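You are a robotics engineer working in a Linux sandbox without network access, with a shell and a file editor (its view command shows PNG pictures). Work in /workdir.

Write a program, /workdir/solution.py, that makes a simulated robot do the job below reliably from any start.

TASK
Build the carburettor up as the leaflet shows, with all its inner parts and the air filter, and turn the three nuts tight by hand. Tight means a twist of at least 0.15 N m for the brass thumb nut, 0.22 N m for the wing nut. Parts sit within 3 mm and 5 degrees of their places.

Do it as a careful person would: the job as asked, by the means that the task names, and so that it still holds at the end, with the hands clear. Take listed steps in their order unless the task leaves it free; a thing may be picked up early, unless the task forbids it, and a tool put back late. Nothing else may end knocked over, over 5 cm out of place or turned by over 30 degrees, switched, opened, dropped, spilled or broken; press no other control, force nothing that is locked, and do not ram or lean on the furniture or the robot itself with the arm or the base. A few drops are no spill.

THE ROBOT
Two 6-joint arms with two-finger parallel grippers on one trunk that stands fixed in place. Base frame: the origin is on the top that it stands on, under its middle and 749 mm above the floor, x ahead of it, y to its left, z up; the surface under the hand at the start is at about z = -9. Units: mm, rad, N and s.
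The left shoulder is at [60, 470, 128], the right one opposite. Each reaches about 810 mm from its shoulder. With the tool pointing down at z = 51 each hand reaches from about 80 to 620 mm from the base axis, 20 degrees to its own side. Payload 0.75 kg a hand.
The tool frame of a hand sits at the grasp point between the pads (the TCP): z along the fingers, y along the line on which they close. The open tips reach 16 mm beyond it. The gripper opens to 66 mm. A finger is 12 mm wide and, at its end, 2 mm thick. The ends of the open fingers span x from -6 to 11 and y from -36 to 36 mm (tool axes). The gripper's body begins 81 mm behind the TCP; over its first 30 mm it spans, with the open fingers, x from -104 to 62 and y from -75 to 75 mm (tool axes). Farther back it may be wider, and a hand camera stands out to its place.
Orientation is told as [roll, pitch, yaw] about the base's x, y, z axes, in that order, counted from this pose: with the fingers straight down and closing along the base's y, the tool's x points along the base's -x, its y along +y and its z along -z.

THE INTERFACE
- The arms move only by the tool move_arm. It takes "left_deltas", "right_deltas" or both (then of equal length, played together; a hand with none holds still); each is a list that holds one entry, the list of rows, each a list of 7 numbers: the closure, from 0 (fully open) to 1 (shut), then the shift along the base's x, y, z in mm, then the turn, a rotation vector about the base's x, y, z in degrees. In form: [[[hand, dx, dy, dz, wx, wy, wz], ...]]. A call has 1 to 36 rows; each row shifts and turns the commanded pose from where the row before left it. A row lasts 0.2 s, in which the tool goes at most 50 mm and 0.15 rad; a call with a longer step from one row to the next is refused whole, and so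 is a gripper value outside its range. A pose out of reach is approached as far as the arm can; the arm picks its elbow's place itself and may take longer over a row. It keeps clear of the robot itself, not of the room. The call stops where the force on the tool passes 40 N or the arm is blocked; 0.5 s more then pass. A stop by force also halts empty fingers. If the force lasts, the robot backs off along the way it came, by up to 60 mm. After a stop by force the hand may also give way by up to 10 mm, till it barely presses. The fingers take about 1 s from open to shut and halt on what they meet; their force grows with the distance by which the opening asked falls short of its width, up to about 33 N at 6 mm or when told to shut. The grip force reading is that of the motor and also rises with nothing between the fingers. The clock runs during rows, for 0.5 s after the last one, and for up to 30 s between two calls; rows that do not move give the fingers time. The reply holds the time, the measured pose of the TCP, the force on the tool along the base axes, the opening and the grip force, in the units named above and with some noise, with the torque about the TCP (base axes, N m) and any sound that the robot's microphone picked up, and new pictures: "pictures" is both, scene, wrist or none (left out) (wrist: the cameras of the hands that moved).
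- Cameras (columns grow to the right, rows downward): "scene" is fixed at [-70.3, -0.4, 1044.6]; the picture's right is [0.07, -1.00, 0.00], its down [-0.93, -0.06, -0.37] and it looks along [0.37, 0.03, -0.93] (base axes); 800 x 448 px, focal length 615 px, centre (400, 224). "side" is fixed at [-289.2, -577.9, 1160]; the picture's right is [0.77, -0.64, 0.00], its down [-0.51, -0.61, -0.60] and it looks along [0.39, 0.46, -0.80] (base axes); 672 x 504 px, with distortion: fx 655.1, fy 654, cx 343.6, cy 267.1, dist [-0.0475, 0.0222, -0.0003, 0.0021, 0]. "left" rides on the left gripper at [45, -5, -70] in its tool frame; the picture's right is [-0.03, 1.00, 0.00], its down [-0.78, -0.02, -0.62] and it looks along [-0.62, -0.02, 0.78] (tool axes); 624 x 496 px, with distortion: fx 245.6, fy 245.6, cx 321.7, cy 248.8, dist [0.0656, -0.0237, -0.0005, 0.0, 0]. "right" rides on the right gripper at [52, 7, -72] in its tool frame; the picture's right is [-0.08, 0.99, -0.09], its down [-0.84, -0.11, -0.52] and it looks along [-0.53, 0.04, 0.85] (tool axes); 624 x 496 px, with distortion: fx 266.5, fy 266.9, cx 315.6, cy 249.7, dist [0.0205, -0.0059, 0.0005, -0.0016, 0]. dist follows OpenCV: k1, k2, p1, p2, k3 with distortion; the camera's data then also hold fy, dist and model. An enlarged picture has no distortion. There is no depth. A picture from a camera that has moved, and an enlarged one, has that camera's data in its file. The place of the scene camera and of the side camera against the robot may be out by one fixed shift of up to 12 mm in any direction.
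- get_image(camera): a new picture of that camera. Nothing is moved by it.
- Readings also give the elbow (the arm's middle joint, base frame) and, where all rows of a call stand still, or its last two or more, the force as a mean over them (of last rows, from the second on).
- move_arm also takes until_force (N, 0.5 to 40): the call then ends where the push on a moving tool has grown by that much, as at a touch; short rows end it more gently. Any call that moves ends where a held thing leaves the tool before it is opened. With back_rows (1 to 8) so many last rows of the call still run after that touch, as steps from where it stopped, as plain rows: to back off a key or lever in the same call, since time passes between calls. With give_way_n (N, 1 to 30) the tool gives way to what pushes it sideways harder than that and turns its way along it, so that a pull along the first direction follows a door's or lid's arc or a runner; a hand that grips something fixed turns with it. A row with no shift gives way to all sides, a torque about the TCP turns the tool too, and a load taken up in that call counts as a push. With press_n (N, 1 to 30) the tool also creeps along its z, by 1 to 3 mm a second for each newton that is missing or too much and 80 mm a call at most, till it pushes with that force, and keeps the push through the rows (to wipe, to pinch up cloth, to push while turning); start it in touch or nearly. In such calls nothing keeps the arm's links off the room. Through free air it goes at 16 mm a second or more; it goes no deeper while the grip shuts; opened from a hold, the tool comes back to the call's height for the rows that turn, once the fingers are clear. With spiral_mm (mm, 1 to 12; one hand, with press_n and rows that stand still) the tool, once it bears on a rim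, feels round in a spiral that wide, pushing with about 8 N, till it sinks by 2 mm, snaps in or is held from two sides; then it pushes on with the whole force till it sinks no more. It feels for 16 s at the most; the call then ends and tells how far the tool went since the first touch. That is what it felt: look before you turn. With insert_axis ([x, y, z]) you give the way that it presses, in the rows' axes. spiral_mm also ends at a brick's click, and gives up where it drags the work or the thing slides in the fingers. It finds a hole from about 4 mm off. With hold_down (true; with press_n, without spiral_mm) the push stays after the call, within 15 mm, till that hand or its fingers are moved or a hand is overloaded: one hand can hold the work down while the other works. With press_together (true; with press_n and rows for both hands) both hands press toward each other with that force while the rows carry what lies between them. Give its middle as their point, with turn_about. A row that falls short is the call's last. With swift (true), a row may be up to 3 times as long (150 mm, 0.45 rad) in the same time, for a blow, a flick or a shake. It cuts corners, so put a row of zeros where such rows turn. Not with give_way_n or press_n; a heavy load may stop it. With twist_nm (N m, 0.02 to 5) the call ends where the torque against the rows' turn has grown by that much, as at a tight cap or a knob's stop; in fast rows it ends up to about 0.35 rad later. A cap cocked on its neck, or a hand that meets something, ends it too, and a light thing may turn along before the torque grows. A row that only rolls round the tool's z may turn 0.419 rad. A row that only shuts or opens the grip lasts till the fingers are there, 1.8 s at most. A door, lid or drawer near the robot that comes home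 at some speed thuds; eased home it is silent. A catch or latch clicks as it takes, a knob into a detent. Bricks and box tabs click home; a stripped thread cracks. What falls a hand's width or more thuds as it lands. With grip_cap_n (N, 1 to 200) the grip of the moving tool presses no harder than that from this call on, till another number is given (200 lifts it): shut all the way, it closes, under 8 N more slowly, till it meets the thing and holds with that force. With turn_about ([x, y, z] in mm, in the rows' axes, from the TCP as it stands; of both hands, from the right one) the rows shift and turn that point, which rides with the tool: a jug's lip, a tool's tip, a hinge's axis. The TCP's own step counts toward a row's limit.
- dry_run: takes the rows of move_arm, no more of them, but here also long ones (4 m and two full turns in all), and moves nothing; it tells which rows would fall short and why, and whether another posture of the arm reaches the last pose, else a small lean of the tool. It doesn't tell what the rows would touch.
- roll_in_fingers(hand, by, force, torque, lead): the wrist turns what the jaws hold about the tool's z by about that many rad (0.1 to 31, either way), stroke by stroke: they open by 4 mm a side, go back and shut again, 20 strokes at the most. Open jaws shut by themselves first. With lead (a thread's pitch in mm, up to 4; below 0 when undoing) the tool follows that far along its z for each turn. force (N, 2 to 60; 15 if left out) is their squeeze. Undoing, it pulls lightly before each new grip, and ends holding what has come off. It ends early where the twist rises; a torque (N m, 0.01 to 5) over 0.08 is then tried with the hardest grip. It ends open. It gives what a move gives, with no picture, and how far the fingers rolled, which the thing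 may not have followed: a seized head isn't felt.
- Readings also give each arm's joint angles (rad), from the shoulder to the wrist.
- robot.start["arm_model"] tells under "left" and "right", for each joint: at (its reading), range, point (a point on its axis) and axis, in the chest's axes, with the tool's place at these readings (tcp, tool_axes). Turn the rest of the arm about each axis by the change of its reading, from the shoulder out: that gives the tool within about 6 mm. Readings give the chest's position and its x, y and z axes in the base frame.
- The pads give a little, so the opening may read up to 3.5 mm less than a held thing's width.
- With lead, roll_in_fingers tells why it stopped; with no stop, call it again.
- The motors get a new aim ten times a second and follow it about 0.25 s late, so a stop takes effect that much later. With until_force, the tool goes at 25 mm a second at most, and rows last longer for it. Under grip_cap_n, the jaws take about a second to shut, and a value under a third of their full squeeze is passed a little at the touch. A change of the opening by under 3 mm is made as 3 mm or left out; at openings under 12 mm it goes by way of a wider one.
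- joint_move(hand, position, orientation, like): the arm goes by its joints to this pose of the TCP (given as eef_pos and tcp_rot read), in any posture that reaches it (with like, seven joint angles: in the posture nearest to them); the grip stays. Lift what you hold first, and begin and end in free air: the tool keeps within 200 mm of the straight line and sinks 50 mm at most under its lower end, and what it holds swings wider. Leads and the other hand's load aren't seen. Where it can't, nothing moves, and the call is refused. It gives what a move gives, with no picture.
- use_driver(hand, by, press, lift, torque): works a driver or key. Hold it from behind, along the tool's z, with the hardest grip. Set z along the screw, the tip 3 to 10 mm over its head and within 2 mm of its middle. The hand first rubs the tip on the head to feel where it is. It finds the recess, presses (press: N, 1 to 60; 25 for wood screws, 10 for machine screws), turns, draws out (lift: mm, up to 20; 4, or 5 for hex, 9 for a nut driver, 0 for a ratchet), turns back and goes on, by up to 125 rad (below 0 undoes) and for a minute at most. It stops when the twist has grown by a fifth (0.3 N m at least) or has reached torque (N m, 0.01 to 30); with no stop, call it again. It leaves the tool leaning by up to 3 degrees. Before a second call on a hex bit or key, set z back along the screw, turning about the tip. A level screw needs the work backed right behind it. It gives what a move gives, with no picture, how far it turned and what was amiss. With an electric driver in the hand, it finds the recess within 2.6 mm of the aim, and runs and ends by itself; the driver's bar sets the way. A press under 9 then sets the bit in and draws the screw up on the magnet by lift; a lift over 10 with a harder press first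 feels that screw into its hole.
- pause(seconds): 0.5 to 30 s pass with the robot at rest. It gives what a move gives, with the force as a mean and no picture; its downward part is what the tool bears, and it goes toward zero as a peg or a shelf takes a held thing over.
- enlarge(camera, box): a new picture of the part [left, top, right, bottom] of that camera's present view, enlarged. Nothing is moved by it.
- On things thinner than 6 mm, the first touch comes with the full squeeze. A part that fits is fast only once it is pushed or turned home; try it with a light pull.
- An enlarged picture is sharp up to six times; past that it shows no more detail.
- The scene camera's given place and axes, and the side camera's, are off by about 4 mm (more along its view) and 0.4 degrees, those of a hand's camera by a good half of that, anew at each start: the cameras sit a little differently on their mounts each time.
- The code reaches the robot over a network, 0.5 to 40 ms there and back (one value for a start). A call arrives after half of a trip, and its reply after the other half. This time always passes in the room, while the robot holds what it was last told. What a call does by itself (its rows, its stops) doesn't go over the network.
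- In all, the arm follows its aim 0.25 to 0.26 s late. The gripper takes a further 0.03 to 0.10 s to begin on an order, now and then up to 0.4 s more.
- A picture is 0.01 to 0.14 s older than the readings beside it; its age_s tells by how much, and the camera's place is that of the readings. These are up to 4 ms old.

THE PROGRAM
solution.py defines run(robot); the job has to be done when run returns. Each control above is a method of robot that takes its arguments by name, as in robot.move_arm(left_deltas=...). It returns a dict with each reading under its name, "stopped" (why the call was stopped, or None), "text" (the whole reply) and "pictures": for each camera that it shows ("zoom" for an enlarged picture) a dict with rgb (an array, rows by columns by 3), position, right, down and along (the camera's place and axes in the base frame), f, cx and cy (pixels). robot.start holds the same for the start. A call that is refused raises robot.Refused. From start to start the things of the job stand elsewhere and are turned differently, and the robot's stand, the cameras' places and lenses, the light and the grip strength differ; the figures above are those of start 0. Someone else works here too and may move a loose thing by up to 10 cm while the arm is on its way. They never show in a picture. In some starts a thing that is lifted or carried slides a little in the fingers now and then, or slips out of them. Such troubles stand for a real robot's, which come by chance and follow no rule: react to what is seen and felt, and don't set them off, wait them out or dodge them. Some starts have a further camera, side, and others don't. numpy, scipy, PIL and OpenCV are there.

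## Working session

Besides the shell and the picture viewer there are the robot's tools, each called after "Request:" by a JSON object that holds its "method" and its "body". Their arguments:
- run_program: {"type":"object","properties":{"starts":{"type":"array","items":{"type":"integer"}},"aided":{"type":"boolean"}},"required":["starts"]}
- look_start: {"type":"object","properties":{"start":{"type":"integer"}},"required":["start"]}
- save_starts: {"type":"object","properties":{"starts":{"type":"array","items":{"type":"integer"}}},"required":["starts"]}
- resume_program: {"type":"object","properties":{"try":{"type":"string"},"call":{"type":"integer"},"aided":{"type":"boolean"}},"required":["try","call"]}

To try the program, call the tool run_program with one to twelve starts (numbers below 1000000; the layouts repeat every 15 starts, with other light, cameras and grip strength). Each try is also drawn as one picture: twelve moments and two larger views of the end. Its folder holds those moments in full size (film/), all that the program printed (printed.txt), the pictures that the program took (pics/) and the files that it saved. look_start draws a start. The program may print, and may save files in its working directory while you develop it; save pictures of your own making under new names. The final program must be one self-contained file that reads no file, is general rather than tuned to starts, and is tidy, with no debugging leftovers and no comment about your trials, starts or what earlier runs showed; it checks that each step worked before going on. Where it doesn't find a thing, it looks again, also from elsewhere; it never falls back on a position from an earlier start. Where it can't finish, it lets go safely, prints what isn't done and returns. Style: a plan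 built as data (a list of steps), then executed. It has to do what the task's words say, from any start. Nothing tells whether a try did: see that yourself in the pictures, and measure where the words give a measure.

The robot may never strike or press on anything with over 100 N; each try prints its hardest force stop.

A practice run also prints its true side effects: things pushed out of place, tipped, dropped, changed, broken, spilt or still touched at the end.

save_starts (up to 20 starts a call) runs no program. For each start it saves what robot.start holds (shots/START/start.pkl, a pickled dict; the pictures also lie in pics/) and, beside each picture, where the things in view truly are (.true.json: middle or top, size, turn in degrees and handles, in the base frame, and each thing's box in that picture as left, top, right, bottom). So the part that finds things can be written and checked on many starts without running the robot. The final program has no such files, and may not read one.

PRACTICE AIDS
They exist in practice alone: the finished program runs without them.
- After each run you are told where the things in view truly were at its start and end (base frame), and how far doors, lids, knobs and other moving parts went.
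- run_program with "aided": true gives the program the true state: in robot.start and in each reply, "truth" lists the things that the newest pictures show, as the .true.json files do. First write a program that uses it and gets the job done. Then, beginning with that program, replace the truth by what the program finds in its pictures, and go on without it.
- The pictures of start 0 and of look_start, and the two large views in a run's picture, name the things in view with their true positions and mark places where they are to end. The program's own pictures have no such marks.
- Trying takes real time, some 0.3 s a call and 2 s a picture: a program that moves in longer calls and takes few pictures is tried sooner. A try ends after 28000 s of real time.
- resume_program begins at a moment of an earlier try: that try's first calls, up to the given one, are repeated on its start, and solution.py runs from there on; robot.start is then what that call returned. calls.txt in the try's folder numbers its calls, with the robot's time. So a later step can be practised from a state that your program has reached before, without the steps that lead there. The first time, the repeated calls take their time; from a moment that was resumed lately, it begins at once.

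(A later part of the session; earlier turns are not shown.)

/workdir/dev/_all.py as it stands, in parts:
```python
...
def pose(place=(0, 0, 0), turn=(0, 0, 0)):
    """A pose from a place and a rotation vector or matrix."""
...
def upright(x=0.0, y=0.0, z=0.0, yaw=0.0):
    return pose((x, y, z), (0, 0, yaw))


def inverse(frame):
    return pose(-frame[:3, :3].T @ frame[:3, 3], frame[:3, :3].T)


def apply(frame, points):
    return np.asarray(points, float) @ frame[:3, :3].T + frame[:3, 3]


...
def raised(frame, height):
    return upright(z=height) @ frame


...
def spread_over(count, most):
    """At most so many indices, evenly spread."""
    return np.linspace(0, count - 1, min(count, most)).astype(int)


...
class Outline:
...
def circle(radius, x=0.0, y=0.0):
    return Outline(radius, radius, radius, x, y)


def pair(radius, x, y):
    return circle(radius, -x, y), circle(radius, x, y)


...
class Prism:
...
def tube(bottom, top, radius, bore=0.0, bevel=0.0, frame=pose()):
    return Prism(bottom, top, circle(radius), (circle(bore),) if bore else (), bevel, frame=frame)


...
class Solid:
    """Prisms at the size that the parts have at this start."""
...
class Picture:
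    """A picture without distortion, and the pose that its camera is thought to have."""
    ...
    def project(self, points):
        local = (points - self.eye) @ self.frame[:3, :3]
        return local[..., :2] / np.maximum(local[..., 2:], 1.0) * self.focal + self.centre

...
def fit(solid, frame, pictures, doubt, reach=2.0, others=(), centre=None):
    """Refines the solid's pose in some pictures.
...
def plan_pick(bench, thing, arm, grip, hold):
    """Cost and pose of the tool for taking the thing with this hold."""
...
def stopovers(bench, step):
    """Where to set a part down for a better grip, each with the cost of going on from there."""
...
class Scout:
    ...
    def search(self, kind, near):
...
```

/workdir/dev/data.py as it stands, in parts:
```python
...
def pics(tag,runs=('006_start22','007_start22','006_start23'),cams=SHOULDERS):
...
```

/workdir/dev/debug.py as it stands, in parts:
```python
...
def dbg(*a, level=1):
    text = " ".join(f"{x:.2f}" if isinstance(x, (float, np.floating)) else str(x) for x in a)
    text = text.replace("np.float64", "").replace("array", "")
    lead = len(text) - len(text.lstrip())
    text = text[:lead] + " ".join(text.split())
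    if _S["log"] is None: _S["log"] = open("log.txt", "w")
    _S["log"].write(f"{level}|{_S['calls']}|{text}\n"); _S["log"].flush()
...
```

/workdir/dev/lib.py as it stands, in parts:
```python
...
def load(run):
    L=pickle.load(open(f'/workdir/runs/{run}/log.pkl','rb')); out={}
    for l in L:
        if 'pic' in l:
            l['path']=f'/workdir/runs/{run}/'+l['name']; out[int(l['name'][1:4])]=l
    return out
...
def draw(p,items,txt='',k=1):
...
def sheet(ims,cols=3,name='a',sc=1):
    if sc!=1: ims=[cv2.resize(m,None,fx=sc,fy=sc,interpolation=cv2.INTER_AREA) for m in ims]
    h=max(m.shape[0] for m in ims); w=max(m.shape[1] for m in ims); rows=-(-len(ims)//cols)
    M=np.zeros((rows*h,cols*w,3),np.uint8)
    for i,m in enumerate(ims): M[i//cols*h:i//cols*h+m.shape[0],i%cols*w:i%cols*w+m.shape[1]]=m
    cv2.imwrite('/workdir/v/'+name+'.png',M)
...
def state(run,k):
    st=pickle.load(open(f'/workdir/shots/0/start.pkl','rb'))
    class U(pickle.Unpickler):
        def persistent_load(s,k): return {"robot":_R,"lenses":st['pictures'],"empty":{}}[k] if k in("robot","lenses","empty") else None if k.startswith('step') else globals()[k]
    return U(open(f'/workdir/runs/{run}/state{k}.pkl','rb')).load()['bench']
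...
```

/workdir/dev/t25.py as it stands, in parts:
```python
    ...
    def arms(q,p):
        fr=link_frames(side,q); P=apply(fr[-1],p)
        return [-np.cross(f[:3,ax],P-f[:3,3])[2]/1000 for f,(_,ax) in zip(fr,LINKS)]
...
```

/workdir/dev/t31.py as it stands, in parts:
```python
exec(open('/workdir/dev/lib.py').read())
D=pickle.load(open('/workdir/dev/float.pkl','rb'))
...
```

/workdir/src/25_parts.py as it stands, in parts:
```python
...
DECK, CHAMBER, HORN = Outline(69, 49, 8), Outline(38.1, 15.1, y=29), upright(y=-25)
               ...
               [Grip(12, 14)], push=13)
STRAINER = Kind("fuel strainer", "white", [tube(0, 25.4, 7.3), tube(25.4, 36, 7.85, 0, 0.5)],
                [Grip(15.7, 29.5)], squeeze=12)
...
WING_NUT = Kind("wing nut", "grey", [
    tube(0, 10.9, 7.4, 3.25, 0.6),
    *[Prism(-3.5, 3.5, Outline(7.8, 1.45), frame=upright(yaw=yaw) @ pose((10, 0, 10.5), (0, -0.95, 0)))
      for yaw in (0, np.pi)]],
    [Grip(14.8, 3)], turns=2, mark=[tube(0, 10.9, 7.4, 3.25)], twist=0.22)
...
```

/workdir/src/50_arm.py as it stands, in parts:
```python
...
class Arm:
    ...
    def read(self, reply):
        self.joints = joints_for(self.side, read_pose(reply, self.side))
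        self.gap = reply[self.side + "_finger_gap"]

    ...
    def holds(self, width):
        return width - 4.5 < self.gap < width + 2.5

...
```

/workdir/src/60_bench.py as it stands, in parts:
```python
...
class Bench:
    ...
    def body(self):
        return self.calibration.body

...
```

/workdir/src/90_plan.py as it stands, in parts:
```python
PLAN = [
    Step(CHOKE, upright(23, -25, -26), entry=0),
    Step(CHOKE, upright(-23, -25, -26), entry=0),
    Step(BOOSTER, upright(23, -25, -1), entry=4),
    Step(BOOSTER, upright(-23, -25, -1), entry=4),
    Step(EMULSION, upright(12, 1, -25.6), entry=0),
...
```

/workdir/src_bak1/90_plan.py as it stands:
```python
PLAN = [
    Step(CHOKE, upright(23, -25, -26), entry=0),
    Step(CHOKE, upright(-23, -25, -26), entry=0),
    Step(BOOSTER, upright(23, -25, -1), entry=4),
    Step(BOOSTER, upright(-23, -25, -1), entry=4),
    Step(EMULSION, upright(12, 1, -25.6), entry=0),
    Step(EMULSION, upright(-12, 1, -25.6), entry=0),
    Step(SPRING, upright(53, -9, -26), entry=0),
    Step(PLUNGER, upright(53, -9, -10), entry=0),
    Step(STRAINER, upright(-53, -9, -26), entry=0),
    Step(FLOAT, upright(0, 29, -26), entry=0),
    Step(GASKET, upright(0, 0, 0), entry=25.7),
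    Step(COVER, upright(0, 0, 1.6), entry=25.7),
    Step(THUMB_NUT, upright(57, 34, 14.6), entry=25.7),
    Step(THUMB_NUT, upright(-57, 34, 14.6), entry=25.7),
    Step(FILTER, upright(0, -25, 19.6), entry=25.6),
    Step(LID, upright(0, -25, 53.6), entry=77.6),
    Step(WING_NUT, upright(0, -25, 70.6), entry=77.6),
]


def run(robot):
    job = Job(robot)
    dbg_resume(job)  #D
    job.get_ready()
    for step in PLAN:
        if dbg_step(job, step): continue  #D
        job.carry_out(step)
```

```bash
cd /workdir && cat >> dev/lib.py <<'E'

import re
def zooms(run):
    calls=[int(l.split()[0]) for l in open(f'/workdir/runs/{run}/calls.txt') if 'enlarge' in l]
    fs=sorted(glob.glob(f'/workdir/runs/{run}/pics/*_zoom.png'),key=lambda f:int(f.split('/')[-1].split('_')[0]))
    return dict(zip(calls[-len(fs):],fs))
def views(run,step,words=('load','seat','inspect')):
    """groups: (call, word, scale, frame, pictures)"""
    L=open(f'/workdir/runs/{run}/log.txt').read(); c0=int(re.search(rf'\|(\d+)\|STEP {step} ',L)[1]); m=re.search(rf'\|(\d+)\|STEP {step+1} ',L); c1=int(m[1]) if m else 1e9
    Z=zooms(run); f=open(f'/workdir/runs/{run}/pics.pkl','rb'); G={}
    off=len(open(f'/workdir/runs/{run}/calls.txt').read().splitlines())-int(L.splitlines()[-1].split('|')[1])
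    while True:
        try: n,c,txt,frame,focal,centre,mask,items=pickle.load(f)
        except EOFError: break
        if not c0<c<=c1 or txt.split()[0] not in words: continue
        for k in (c,c-1,c-2):
            if k+off in Z:
                d=json.load(open(Z[k+off][:-3]+'json'))
                if abs(d['cx']-.5-centre[0])<.1 and abs(d['cy']-.5-centre[1])<.1 and abs(d['f']-focal[0])<.1: break
        else: continue
        d['rgb']=cv2.imread(Z[k+off])[:,:,::-1]; p=Picture(d,frame); p.masked=cv2.imdecode(mask,0); p.n=n
        G.setdefault(c,[c,txt.split()[0],*(items[0] if items else (0,None)),[]])[-1].append(p)
    return list(G.values())
E
cat > dev/t32.py <<'E'
# refit a model: t32.py name steps runs...
exec(open('/workdir/dev/lib.py').read())
M={
'lid':("[tube(0, a, 44), tube(a, b, R, 0, bv), tube(b, h, r, 0, bev), tube(h, h, hole)]",dict(a=4,b=6.2,R=62,bv=.01,h=16,r=19.1,bev=1.5,hole=3.7),['a']),
'wing':("[tube(0, h, r, bore, bev),*[Prism(-t, t, Outline(l, w), frame=upright(yaw=yaw) @ pose((x, 0, z), (0, -an/10, 0))) for yaw in (0, np.pi)]]",dict(h=10.9,r=7.4,bore=3.25,bev=.6,t=3.5,l=7.8,w=1.45,x=10,z=10.5,an=9.5),[]),
'filter':("[tube(0, a, R, r,bev), tube(a, b, R2, r2), tube(b, h, R, r,bev)]",dict(a=4.4,b=33.6,h=38,R=60,r=46,R2=58.5,r2=47.5,bev=.01),[]),
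'nut':("[tube(0, a, r0, bore), tube(a, h, r, bore,bev)]",dict(a=5,h=19,r0=6.9,r=9.85,bore=3.1,bev=.0),[]),
'cover':("[Prism(0, 13, DECK, (*pair(r1, 23, -25), *pair(r2, 53, -9), *pair(r3, 57, 34))),Prism(13, z1, Outline(bx, by, y=y1)), Prism(13, z2, circle(R), pair(r1, 23, 0), frame=HORN),tube(z2, z3, R2, R3, frame=HORN), Prism(z2, z4, Outline(cx, cy), frame=HORN),tube(z4, z5, 2.95, frame=HORN)]",dict(r1=18.7,r2=9,r3=3.5,z1=16.1,bx=40.4,by=18.2,y1=28.6,z2=18.2,R=60.8,z3=24.1,R2=44,R3=42.1,z4=36.6,cx=3.25,cy=19.5,z5=76.3),[]),
'strainer':("[tube(0, a, r), tube(a, h, R, 0, bev)]",dict(a=25.4,r=7.3,h=36,R=7.85,bev=.5),[]),
'plunger':("[tube(0, a, r, 0, bev), tube(b, h, R, 0, bev2)]",dict(a=9.1,r=7.6,bev=.65,b=12,h=21,R=6,bev2=.65),[]),
}
name=sys.argv[1]; text,P,fixed=M[name]; D=[]
for run in sys.argv[3:]:
  for step in map(int,sys.argv[2].split(',')):
    b=state(run,step); A=b.assembly; V=views(run,step)
    V=[V[k] for k in spread_over(len(V),7)]
    for c,w,s,fr,ps in V:
        near=[pr for pr in A[0].prisms if pr.frame[2,3]+pr.top>(inverse(A[1])@fr)[2,3]/s+1]
        D.append((c,w,s,ps,[(Solid(near,s),A[1])] if w!='inspect' and near else [],fr))
F=[d[-1] for d in D]
def model(P): return eval(text,{**globals(),**P})
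def score(P):
    m=model(P); R=[fit(Solid(m,s),f,ps,[5,5,5,.1,.1,.1],.6,o) for (c,w,s,ps,o,_),f in zip(D,F)]; return np.mean([x.support for x in R]),R
best,R=score(P); print(name,len(D),best)
for st in (1,.5,.25,.12):
    for k in P:
        if k in fixed: continue
        for sg in (1,-1):
            for _ in range(3):
                Q=dict(P); Q[k]+=sg*st
                if Q[k]<0: break
                s,R2=score(Q)
                if s<=best+.001: break
                best,P,R=s,Q,R2; F=[x.frame for x in R]
    print(round(best,3),{k:round(v,2) for k,v in P.items()},flush=True)
ims=[]
for k in spread_over(len(D),6):
    c,w,s,ps,o,fr=D[k]; ims+=[draw(p,[(Solid(model(P),s),R[k].frame)],f'{c} {R[k].support:.2f}') for p in ps]
print([(d[1],round(x.support,2),round(x.frame[2,3]-d[-1][2,3],1)) for d,x in zip(D,R)].__repr__().replace('np.float64',''))
sheet(ims,4,name,.65)
E
(timeout 570 sh -c 'python dev/t32.py lid 15 022_start0 022_start1; python dev/t32.py filter 14 022_start0 022_start1; python dev/t32.py nut 12 022_start0 022_start1' > /tmp/o1 2>&1 &  timeout 570 sh -c 'python dev/t32.py wing 16 022_start0 022_start1; python dev/t32.py cover 11 022_start0 022_start1' > /tmp/o2 2>&1; wait); cat /tmp/o1 /tmp/o2
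```

```text
lid 14 0.6759217340983386
0.712 {'a': 4, 'b': 5.2, 'R': 62, 'bv': 0.01, 'h': 16, 'r': 19.1, 'bev': 1.5, 'hole': 3.7}
0.737 {'a': 4, 'b': 5.2, 'R': 62, 'bv': 0.01, 'h': 16, 'r': 19.1, 'bev': 1.5, 'hole': 3.7}
0.743 {'a': 4, 'b': 5.2, 'R': 62, 'bv': 0.01, 'h': 16, 'r': 18.85, 'bev': 1.5, 'hole': 3.7}
0.746 {'a': 4, 'b': 5.2, 'R': 62, 'bv': 0.01, 'h': 15.88, 'r': 18.85, 'bev': 1.5, 'hole': 3.82}
[('inspect', (0.92), (-3.3)), ('inspect', (0.88), (1.0)), ('load', (0.76), (1.0)), ('load', (0.64), (0.8)), ('load', (0.74), (1.0)), ('load', (0.72), (1.0)), ('seat', (0.75), (0.9)), ('inspect', (0.88), (0.9)), ('inspect', (0.81), (1.0)), ('load', (0.76), (0.7)), ('load', (0.57), (1.0)), ('load', (0.7), (0.9)), ('load', (0.6), (0.9)), ('seat', (0.7), (1.1))]
filter 13 0.6502062755672507
0.691 {'a': 3.4, 'b': 33.6, 'h': 38, 'R': 60, 'r': 46, 'R2': 59.5, 'r2': 47.5, 'bev': 0.01}
0.734 {'a': 3.4, 'b': 33.6, 'h': 38, 'R': 59.5, 'r': 45.5, 'R2': 59.5, 'r2': 47.5, 'bev': 0.01}
0.737 {'a': 3.15, 'b': 33.6, 'h': 38, 'R': 59.5, 'r': 45.5, 'R2': 59.5, 'r2': 47.5, 'bev': 0.01}
0.741 {'a': 3.15, 'b': 33.6, 'h': 38, 'R': 59.38, 'r': 45.5, 'R2': 59.5, 'r2': 47.38, 'bev': 0.01}
[('inspect', (0.73), (-0.2)), ('inspect', (0.76), (0.0)), ('load', (0.69), (-0.0)), ('load', (0.74), (0.2)), ('load', (0.74), (0.0)), ('load', (0.75), (0.5)), ('seat', (0.73), (0.2)), ('inspect', (0.76), (1.6)), ('inspect', (0.76), (1.1)), ('load', (0.77), (-0.2)), ('load', (0.75), (-0.2)), ('load', (0.71), (-0.1)), ('seat', (0.74), (-0.0))]
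nut 14 0.5624253070642691
0.593 {'a': 5, 'h': 18, 'r0': 6.9, 'r': 9.85, 'bore': 3.1, 'bev': 0.0}
0.593 {'a': 5, 'h': 18, 'r0': 6.9, 'r': 9.85, 'bore': 3.1, 'bev': 0.0}
0.609 {'a': 5.25, 'h': 18, 'r0': 6.65, 'r': 9.85, 'bore': 3.35, 'bev': 0.0}
0.612 {'a': 5.13, 'h': 18, 'r0': 6.77, 'r': 9.85, 'bore': 3.35, 'bev': 0.0}
[('inspect', (0.6), (0.0)), ('load', (0.58), (-0.0)), ('load', (0.61), (0.3)), ('seat', (0.67), (0.1)), ('seat', (0.64), (0.2)), ('seat', (0.63), (0.0)), ('seat', (0.59), (0.2)), ('inspect', (0.66), (0.4)), ('load', (0.61), (0.3)), ('load', (0.68), (0.2)), ('load', (0.64), (0.3)), ('seat', (0.55), (0.5)), ('seat', (0.64), (0.1)), ('seat', (0.49), (0.9))]
wing 14 0.5994321591504352
0.624 {'h': 10.9, 'r': 7.4, 'bore': 3.25, 'bev': 0.6, 't': 3.5, 'l': 5.8, 'w': 1.45, 'x': 10, 'z': 10.5, 'an': 9.5}
0.625 {'h': 10.9, 'r': 7.4, 'bore': 3.25, 'bev': 0.6, 't': 3.5, 'l': 5.8, 'w': 1.45, 'x': 10, 'z': 10.0, 'an': 9.5}
0.65 {'h': 10.4, 'r': 7.4, 'bore': 3.25, 'bev': 0.6, 't': 3.5, 'l': 5.8, 'w': 1.45, 'x': 10.25, 'z': 10.25, 'an': 9.5}
0.669 {'h': 10.16, 'r': 7.4, 'bore': 3.37, 'bev': 0.6, 't': 3.5, 'l': 6.04, 'w': 1.45, 'x': 10.37, 'z': 10.25, 'an': 9.5}
[('inspect', (0.73), (0.6)), ('load', (0.68), (0.6)), ('load', (0.64), (1.5)), ('load', (0.67), (0.2)), ('load', (0.66), (0.1)), ('load', (0.66), (-0.2)), ('load', (0.67), (-0.4)), ('inspect', (0.74), (0.8)), ('load', (0.6), (0.0)), ('load', (0.59), (-0.1)), ('seat', (0.68), (0.8)), ('seat', (0.69), (0.8)), ('seat', (0.68), (0.8)), ('seat', (0.67), (0.7))]
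cover 14 0.6921791949335939
0.701 {'r1': 18.7, 'r2': 9, 'r3': 3.5, 'z1': 16.1, 'bx': 40.4, 'by': 18.2, 'y1': 28.6, 'z2': 18.2, 'R': 60.8, 'z3': 23.1, 'R2': 44, 'R3': 42.1, 'z4': 36.6, 'cx': 3.25, 'cy': 19.5, 'z5': 76.3}
0.705 {'r1': 18.7, 'r2': 9, 'r3': 3.5, 'z1': 16.1, 'bx': 40.4, 'by': 18.2, 'y1': 28.6, 'z2': 18.2, 'R': 60.8, 'z3': 23.1, 'R2': 44, 'R3': 42.1, 'z4': 36.1, 'cx': 3.25, 'cy': 19.5, 'z5': 76.3}
0.708 {'r1': 18.7, 'r2': 9, 'r3': 3.5, 'z1': 16.1, 'bx': 40.4, 'by': 18.2, 'y1': 28.6, 'z2': 18.2, 'R': 60.8, 'z3': 23.1, 'R2': 44, 'R3': 42.35, 'z4': 36.1, 'cx': 3.0, 'cy': 19.5, 'z5': 76.3}
0.711 {'r1': 18.82, 'r2': 9, 'r3': 3.5, 'z1': 16.1, 'bx': 40.4, 'by': 18.2, 'y1': 28.6, 'z2': 18.08, 'R': 60.8, 'z3': 23.1, 'R2': 44, 'R3': 42.35, 'z4': 36.1, 'cx': 3.0, 'cy': 19.5, 'z5': 76.3}
[('inspect', (0.81), (0.1)), ('inspect', (0.8), (0.1)), ('load', (0.7), (0.1)), ('load', (0.69), (0.1)), ('load', (0.69), (0.2)), ('load', (0.67), (0.2)), ('seat', (0.76), (0.1)), ('inspect', (0.78), (1.9)), ('inspect', (0.78), (0.1)), ('load', (0.63), (0.0)), ('load', (0.66), (0.1)), ('load', (0.61), (0.2)), ('load', (0.67), (0.1)), ('seat', (0.71), (0.1))]
```

```bash
cd /workdir && cat > dev/t33.py <<'E'
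exec(open('/workdir/dev/lib.py').read())
W=[tube(0,10.16,7.4,3.37,.6),*[Prism(-3.5,3.5,Outline(6.04,1.45),frame=upright(yaw=yaw)@pose((10.37,0,10.25),(0,-.95,0))) for yaw in (0,np.pi)]]
L=[tube(0,4,44),tube(4,5.2,62),tube(5.2,15.9,18.85,0,1.5),tube(15.9,15.9,3.8)]
ims=[]
def crop(p,m,s,fr,k,c=(0,0,8)):
    S=Solid(m,s); im=draw(p,[(S,fr)],'',k); u=(p.project(apply(fr,c))*k).astype(int); raw=cv2.resize(p.rgb[:,:,::-1],None,fx=k,fy=k,interpolation=cv2.INTER_CUBIC)
    return [x[max(0,u[1]-170):u[1]+170,max(0,u[0]-190):u[0]+190][::-1,::-1] for x in(im,raw)]
V=views('022_start1',16)
for c,w,s,fr,ps in (V[-1],V[-10]):
    fr=fit(Solid(W,s),fr,ps,[5,5,5,.1,.1,.1],1).frame
    for p in ps: ims+=crop(p,W,s,fr,2)
V=views('022_start0',15)
for c,w,s,fr,ps in (V[2],V[-1]):
    fr=fit(Solid(L,s),raised(fr,1),ps,[5,5,5,.1,.1,.1],1).frame
    ims+=crop(ps[1],L,s,fr,3)
sheet(ims,4)
E
python dev/t33.py; cat shots/0/pics/000_scene.true.json | tr -d ' \n' | head -c 3500
```

```text
{"time_s":0.0,"things":[{"name":"brassemulsiontube","centre":[250.0,320.0,13.0],"size":[12.0,12.0,37.0],"yaw":-96.0,"tilt":0,"foot_top_z":[-5.0,31.0],"box":[225,252,236,263]},{"name":"brassemulsiontube","centre":[246.0,284.0,13.0],"size":[12.0,12.0,37.0],"yaw":-96.0,"tilt":0,"foot_top_z":[-5.0,31.0],"box":[245,256,255,267]},{"name":"pumpspring","centre":[242.0,246.0,3.0],"size":[15.0,15.0,16.0],"yaw":-96.0,"tilt":0,"foot_top_z":[-5.0,11.0],"box":[268,262,278,272]},{"name":"pumpplunger","centre":[239.0,209.0,5.0],"size":[16.0,16.0,21.0],"yaw":-96.0,"tilt":0,"foot_top_z":[-5.0,16.0],"box":[290,265,299,276]},{"name":"fuelstrainer","centre":[256.0,412.0,9.0],"size":[16.0,16.0,36.0],"yaw":-95.0,"tilt":0,"foot_top_z":[-9.0,26.0],"box":[173,245,188,259]},{"name":"greychoketube","centre":[326.0,205.0,6.0],"size":[35.0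,35.0,30.0],"yaw":-94.0,"tilt":0,"foot_top_z":[-9.0,20.0],"box":[291,213,313,236]},{"name":"greychoketube","centre":[323.0,267.0,6.0],"size":[35.0,35.0,30.0],"yaw":-100.0,"tilt":0,"foot_top_z":[-9.0,20.0],"box":[256,212,279,235]},{"name":"boosterventuri","centre":[333.0,342.0,-2.0],"size":[35.0,35.0,15.0],"yaw":-91.0,"tilt":0,"foot_top_z":[-9.0,6.0],"box":[218,207,239,227]},{"name":"boosterventuri","centre":[368.0,430.0,-2.0],"size":[35.0,35.0,15.0],"yaw":-94.0,"tilt":0,"foot_top_z":[-9.0,6.0],"box":[175,187,195,206]},{"name":"brassfloat","centre":[421.0,176.0,6.0],"size":[72.0,27.0,31.0],"yaw":-69.0,"tilt":0,"foot_top_z":[-9.0,21.0],"box":[304,165,344,190]},{"name":"greengasket","centre":[228.0,-121.0,2.0],"size":[137.0,98.0,2.0],"yaw":-96.0,"tilt":0,"foot_top_z":[2.0,3.0],"box":[438,257,522,322]},{"name":"topcover","centre":[166.0,-316.0,28.0],"size":[137.0,134.0,76.0],"yaw":-118.0,"tilt":0,"foot_top_z":[-9.0,66.0],"box":[550,308,644,372]},{"name":"filterelement","centre":[445.0,308.0,10.0],"size":[119.0,119.0,38.0],"yaw":-109.0,"tilt":0,"foot_top_z":[-9.0,28.0],"box":[222,129,289,194]},{"name":"filterlid","centre":[408.0,-123.0,-1.0],"size":[123.0,123.0,17.0],"yaw":-79.0,"tilt":0,"foot_top_z":[-9.0,8.0],"box":[461,168,515,228]},{"name":"brassthumbnut","centre":[423.0,-258.0,0.0],"size":[20.0,20.0,19.0],"yaw":-90.0,"tilt":0,"foot_top_z":[-9.0,10.0],"box":[551,187,563,200]},{"name":"brassthumbnut","centre":[378.0,-329.0,0.0],"size":[20.0,20.0,19.0],"yaw":-124.0,"tilt":0,"foot_top_z":[-9.0,10.0],"box":[590,212,602,225]}]}
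```

View /workdir/v/a.png

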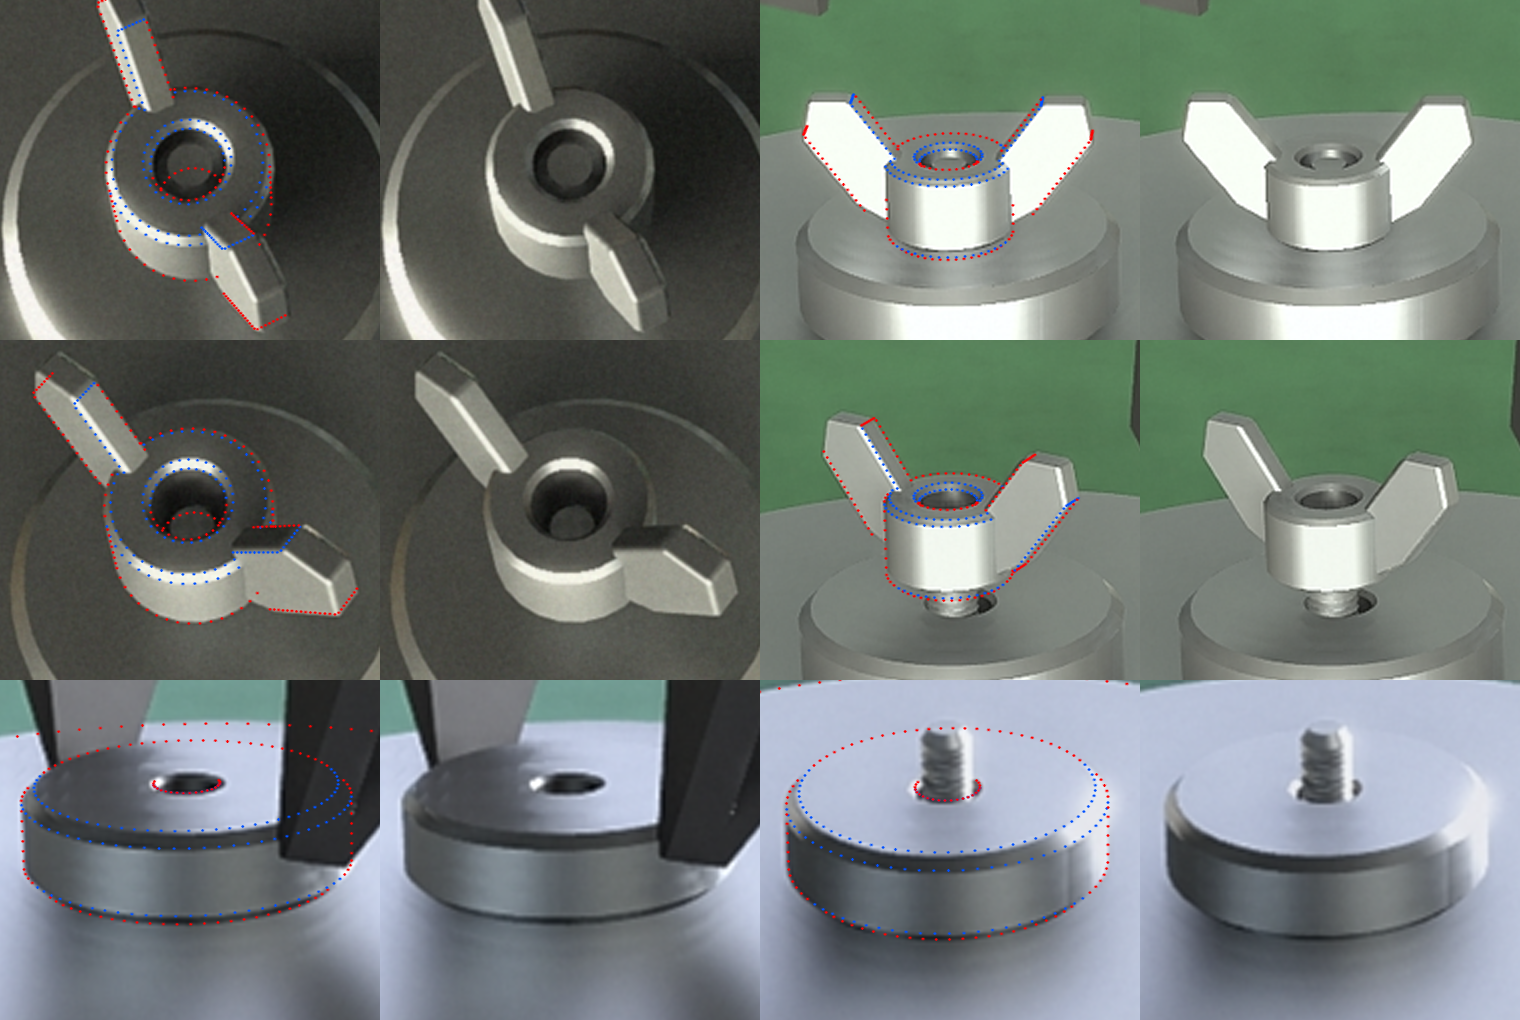

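```bash
cd /workdir && W=130 ./lg 022_start1 2 15 15 | grep -E "body|load|line|settled" | awk '!/load/ || NR%2' | head -42; for r in 022_start0 022_start1; do ./lg $r 1 | grep -E "STEP|seat" | awk '/STEP/{if(p)print s,p; s=$2" "$3} /seat/{p=$0} END{print s,p}' | cut -c1-110; done
```

```text
993|  settled 3 [-0.1 -0.75 0.79]
1001|  settled 5 [-1.18 -0.13 -0.54]
1007|  pic 508 left body 0.65 [ 0.09 -0.33 0.95 -0.32 0.03 0.33]
1008|  pic 509 right body 0.72 [-0.51 -1.17 -0.06 -0.18 0.26 -0.17]
1008|  pic 510 load 0.56 [ 1.04 0.29 0.69 -0.6 0.02 0.15]
1008|  line up [ -2.69 0.52 -13. 0.95 0.11 0. ] support 0.56
1013|  settled 5 [ 0.54 0.14 -1.07]
1014|  pic 512 left body 0.66 [ 0.07 0. 0.6 -0.38 -0.15 0.25]
1015|  pic 513 right body 0.71 [-0.22 -1.37 0.17 -0.72 0.14 -0.2 ]
1015|  pic 514 load 0.63 [ 0.1 -0.06 -0.16 0.62 0.17 0.04]
1015|  line up [ 0.35 0.23 -0.95 -0.68 -0.14 0. ] support 0.63
1020|  settled 5 [-0.39 0.43 -0.02]
1021|  pic 516 left body 0.66 [ 0. -0.16 0.95 -0.34 0.05 0.19]
1022|  pic 517 right body 0.72 [-0.16 -0.95 0.35 -0.53 0.1 -0.16]
1022|  pic 518 load 0.58 [ 0.42 1.66 0.04 0.12 -0.17 0.05]
1022|  line up [-0.75 -1.18 -0.21 -0.23 0.35 0. ] support 0.58
1027|  settled 5 [-1.06 -0.81 -0.76]
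1028|  pic 520 left body 0.62 [ 1.67 -0.38 -1.87 -0.23 0.11 -0.03]
1029|  pic 521 right body 0.72 [-0.24 -1.12 0.31 -0.73 0.14 -0.17]
1029|  pic 522 load 0.52 [-1.51 -1.48 1.15 -0.05 -0.52 -0.06]
1029|  line up [ 0.79 0.63 -2.14 0.19 0.72 0. ] support 0.52
1034|  settled 5 [0.58 0.3 1.29]
1035|  pic 524 left body 0.65 [ 1.19 -0.65 -1.94 -0.13 0.34 -0. ]
1036|  pic 525 right body 0.72 [-0.15 -0.98 0.44 -0.59 0.06 -0.15]
1036|  pic 526 load 0.55 [ 0.26 -0.27 -0.33 -0.03 -0.31 0.24]
1036|  line up [0.77 0.88 0.37 0.04 0.76 0. ] support 0.55
1038|  settled 2 [-0.23 -0.11 -0.2 ]
1039|  pic 528 left body 0.70 [-0.53 0.54 -0.57 0.96 -0.13 -0.01]
1040|  pic 529 right body 0.74 [-0.09 -0.72 0.22 -0.63 0.07 -0.16]
1040|  pic 530 load 0.66 [ 1.33 1.18 -1. 0.21 0.79 -0.04]
1040|  line up [-1.62 -0.67 0.65 0.05 -0.08 0. ] support 0.66
1045|  settled 5 [-0.58 -0.43 -0.1 ]
1046|  pic 532 left body 0.65 [-0.13 -0.5 0.64 -0.27 0.41 0.44]
1047|  pic 533 right body 0.72 [-0.1 -0.67 0.31 -0.5 0.05 -0.11]
1047|  pic 534 load 0.57 [ 0.27 0.08 -0.01 -0. 0.17 0.04]
1047|  line up [-1.93 -1.27 0.66 -0.17 -0.14 0. ] support 0.57
1052|  settled 5 [ 0.35 -0.16 -0.97]
1053|  pic 536 left body 0.62 [ 1.48 -0.62 -1.85 -0.22 0.26 -0.11]
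1054|  pic 537 right body 0.73 [-0.06 -0.72 0.26 -0.55 0.04 -0.12]
1054|  pic 538 load 0.53 [-1.59 -1.5 1.09 -0.17 -0.83 0.16]
1054|  line up [ 2.42 1.44 -2.16 -0.07 0.84 0. ] support 0.53
1059|  settled 5 [-0.14 -0.23 -0.15]
0 choke 84|  pic 35 seat 0.70 [-0.11 -0.25 0.09 0.14 -0.29 0. ]
1 choke 114|  pic 53 seat 0.71 [ 0.36 0.69 0.22 0.3 -0.06 0. ]
2 booster 154|  pic 79 seat 0.68 [-0.17 -0.11 0.1 0.08 -0.52 0.44]
3 booster 184|  pic 97 seat 0.68 [-0.07 -0.06 0.04 0.24 0.3 -0.8 ]
4 emulsion 214|  pic 115 seat 0.89 [ 0.02 0.08 -0.4 -0.14 0.06 0. ]
5 emulsion 253|  pic 137 seat 0.83 [ 0.33 -0.24 -0.36 -0.26 -0.03 0. ]
6 pump 288|  pic 155 seat 0.31 [ 0.14 0.41 13.23 -1.38 -0.36 0. ]
7 pump 331|  pic 181 seat 0.79 [-0. -0.29 0.02 -0.33 0.55 0. ]
8 fuel 370|  pic 203 seat 0.84 [-0.43 0.35 0.13 -0.42 0.71 0. ]
9 float 398|  pic 221 seat 0.75 [-0.35 -0.03 0.17 -0.28 -0.81 0.36]
10 gasket 447|  pic 251 seat 0.79 [ 0.23 0.49 0.01 0.19 -0.28 -0.13]
11 top 510|  pic 293 seat 0.75 [ 0.25 -0.02 -1.31 0.3 -0.29 -0.15]
12 thumb 645|  pic 351 seat 0.59 [-0.18 0.16 0.35 1.27 -1.61 0. ]
13 thumb 800|  pic 415 seat 0.62 [ 0.02 0.15 0.32 -1.67 0.71 0. ]
14 filter 838|  pic 437 seat 0.60 [-0.03 0.26 -0.04 -0.03 0.01 0. ]
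15 filter 882|  pic 463 seat 0.73 [ 0.46 -0.25 0.3 0.24 -0.19 0. ]
16 wing 882|  pic 463 seat 0.73 [ 0.46 -0.25 0.3 0.24 -0.19 0. ]
0 choke 96|  pic 38 seat 0.70 [ 0.3 0.35 0.1 0.28 -0.32 0. ]
1 choke 149|  pic 68 seat 0.66 [ 0.2 0.15 0.1 0.13 -0.51 0. ]
2 booster 189|  pic 90 seat 0.64 [ 0.08 -0.53 0.04 0.3 0. -1.31]
3 booster 224|  pic 112 seat 0.64 [ 0.14 -0.02 0.18 0.16 0.19 1.19]
4 emulsion 258|  pic 130 seat 0.85 [ 0.13 0.12 -0.32 -0.02 -0.03 0. ]
5 emulsion 296|  pic 152 seat 0.80 [ 0.21 -0.21 -0.31 -0.26 -0.58 0. ]
6 pump 337|  pic 174 seat 0.36 [-0.58 0.64 12.84 -1.7 2.01 0. ]
7 pump 424|  pic 232 seat 0.78 [ 0.09 -0.07 0.05 -0.68 -0.5 0. ]
8 fuel 465|  pic 254 seat 0.79 [ 0.54 0.12 0.12 -0.46 -1.05 0. ]
9 float 501|  pic 276 seat 0.73 [ 0.41 -0.53 -0.04 -0.19 -0.49 0.51]
10 gasket 551|  pic 306 seat 0.83 [ 0.26 0.88 -0.05 -0.05 -0.32 0.24]
11 top 607|  pic 336 seat 0.70 [-0.37 -0.82 -1.01 0.02 -0.18 0.01]
12 thumb 760|  pic 398 seat 0.49 [-0.47 0.37 -0.03 1.25 0.95 0. ]
13 thumb 951|  pic 486 seat 0.53 [ 0.37 0.69 0.16 -1.16 -1.65 0. ]
14 filter 986|  pic 504 seat 0.61 [-0.59 0.39 0.34 0.04 0.39 0. ]
15 filter 1069|  pic 546 seat 0.62 [ 1.01 -0.41 -0.6 0.7 -0.14 0. ]
16 wing 1257|  pic 621 seat 0.62 [-0.8 -0.41 -1.78 1.24 -0.68 84.8 ]
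```

```bash
cd /workdir && cat > dev/t34.py <<'E'
exec(open('/workdir/dev/lib.py').read()); exec(open('/workdir/src/90_plan.py').read().split('def run')[0])
b=state('022_start0',16); step=PLAN[16]
print(len(b.bare_spots),b.body[:3,3])
t=time.time(); S=stopovers(b,step); print(time.time()-t)
cost,grip,hold=next(holds(WING_NUT,b.scale))
for c,th in S: print(c,th.frame[:3,3],plan_pick(b,th,b.arms['left'],grip,hold)[0],plan_pick(b,th,b.arms['left'],grip,raised(hold,-6))[0])
E
python dev/t34.py; W=150 ./lg 022_start0 2 16 16 | grep -E "load" | tail -12 | awk 'NR%2'; grep -h bare runs/02[12]*/log.txt
```

```text
400 [280.71  57.58  62.48]
1.4772348403930664
inf [100.     0.    -8.13] inf inf
inf [160.     0.    -8.13] inf inf
inf [100.   -60.    -8.13] inf inf
inf [100.    60.    -8.13] inf inf
3.616588694511586 [160.   -60.    -8.13] 2.8411674500635926 inf
inf [160.    60.    -8.13] inf inf
inf [385.     0.    -8.13] inf inf
inf [ 100.   -120.     -8.13] inf inf
inf [100.   120.    -8.13] inf inf
inf [160.   120.    -8.13] inf inf
976|  pic 534 load 0.58 [ 0.13 -0.44 -0.28 -0.2 -0. 5.3 ]
982|  pic 538 load 0.55 [-0.11 0.15 0.91 -0.32 -0.34 -0.36]
989|  pic 542 load 0.56 [-0.29 -0.32 -1.19 0.44 -0.21 0.15]
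993|  pic 546 load 0.58 [ 0.13 0.19 0.22 -0.09 0.26 0.03]
996|  pic 550 load 0.60 [ 0.55 -0.06 1.07 -4.84 -0.77 0.78]
1000|  pic 554 load 0.59 [-0.32 -0.48 1.21 0.2 -0.18 -0.18]
1|54|bare 397
1|54|bare 556
1|54|bare 463
1|54|bare 400
1|54|bare 434
1|54|bare 554
1|54|bare 457
```

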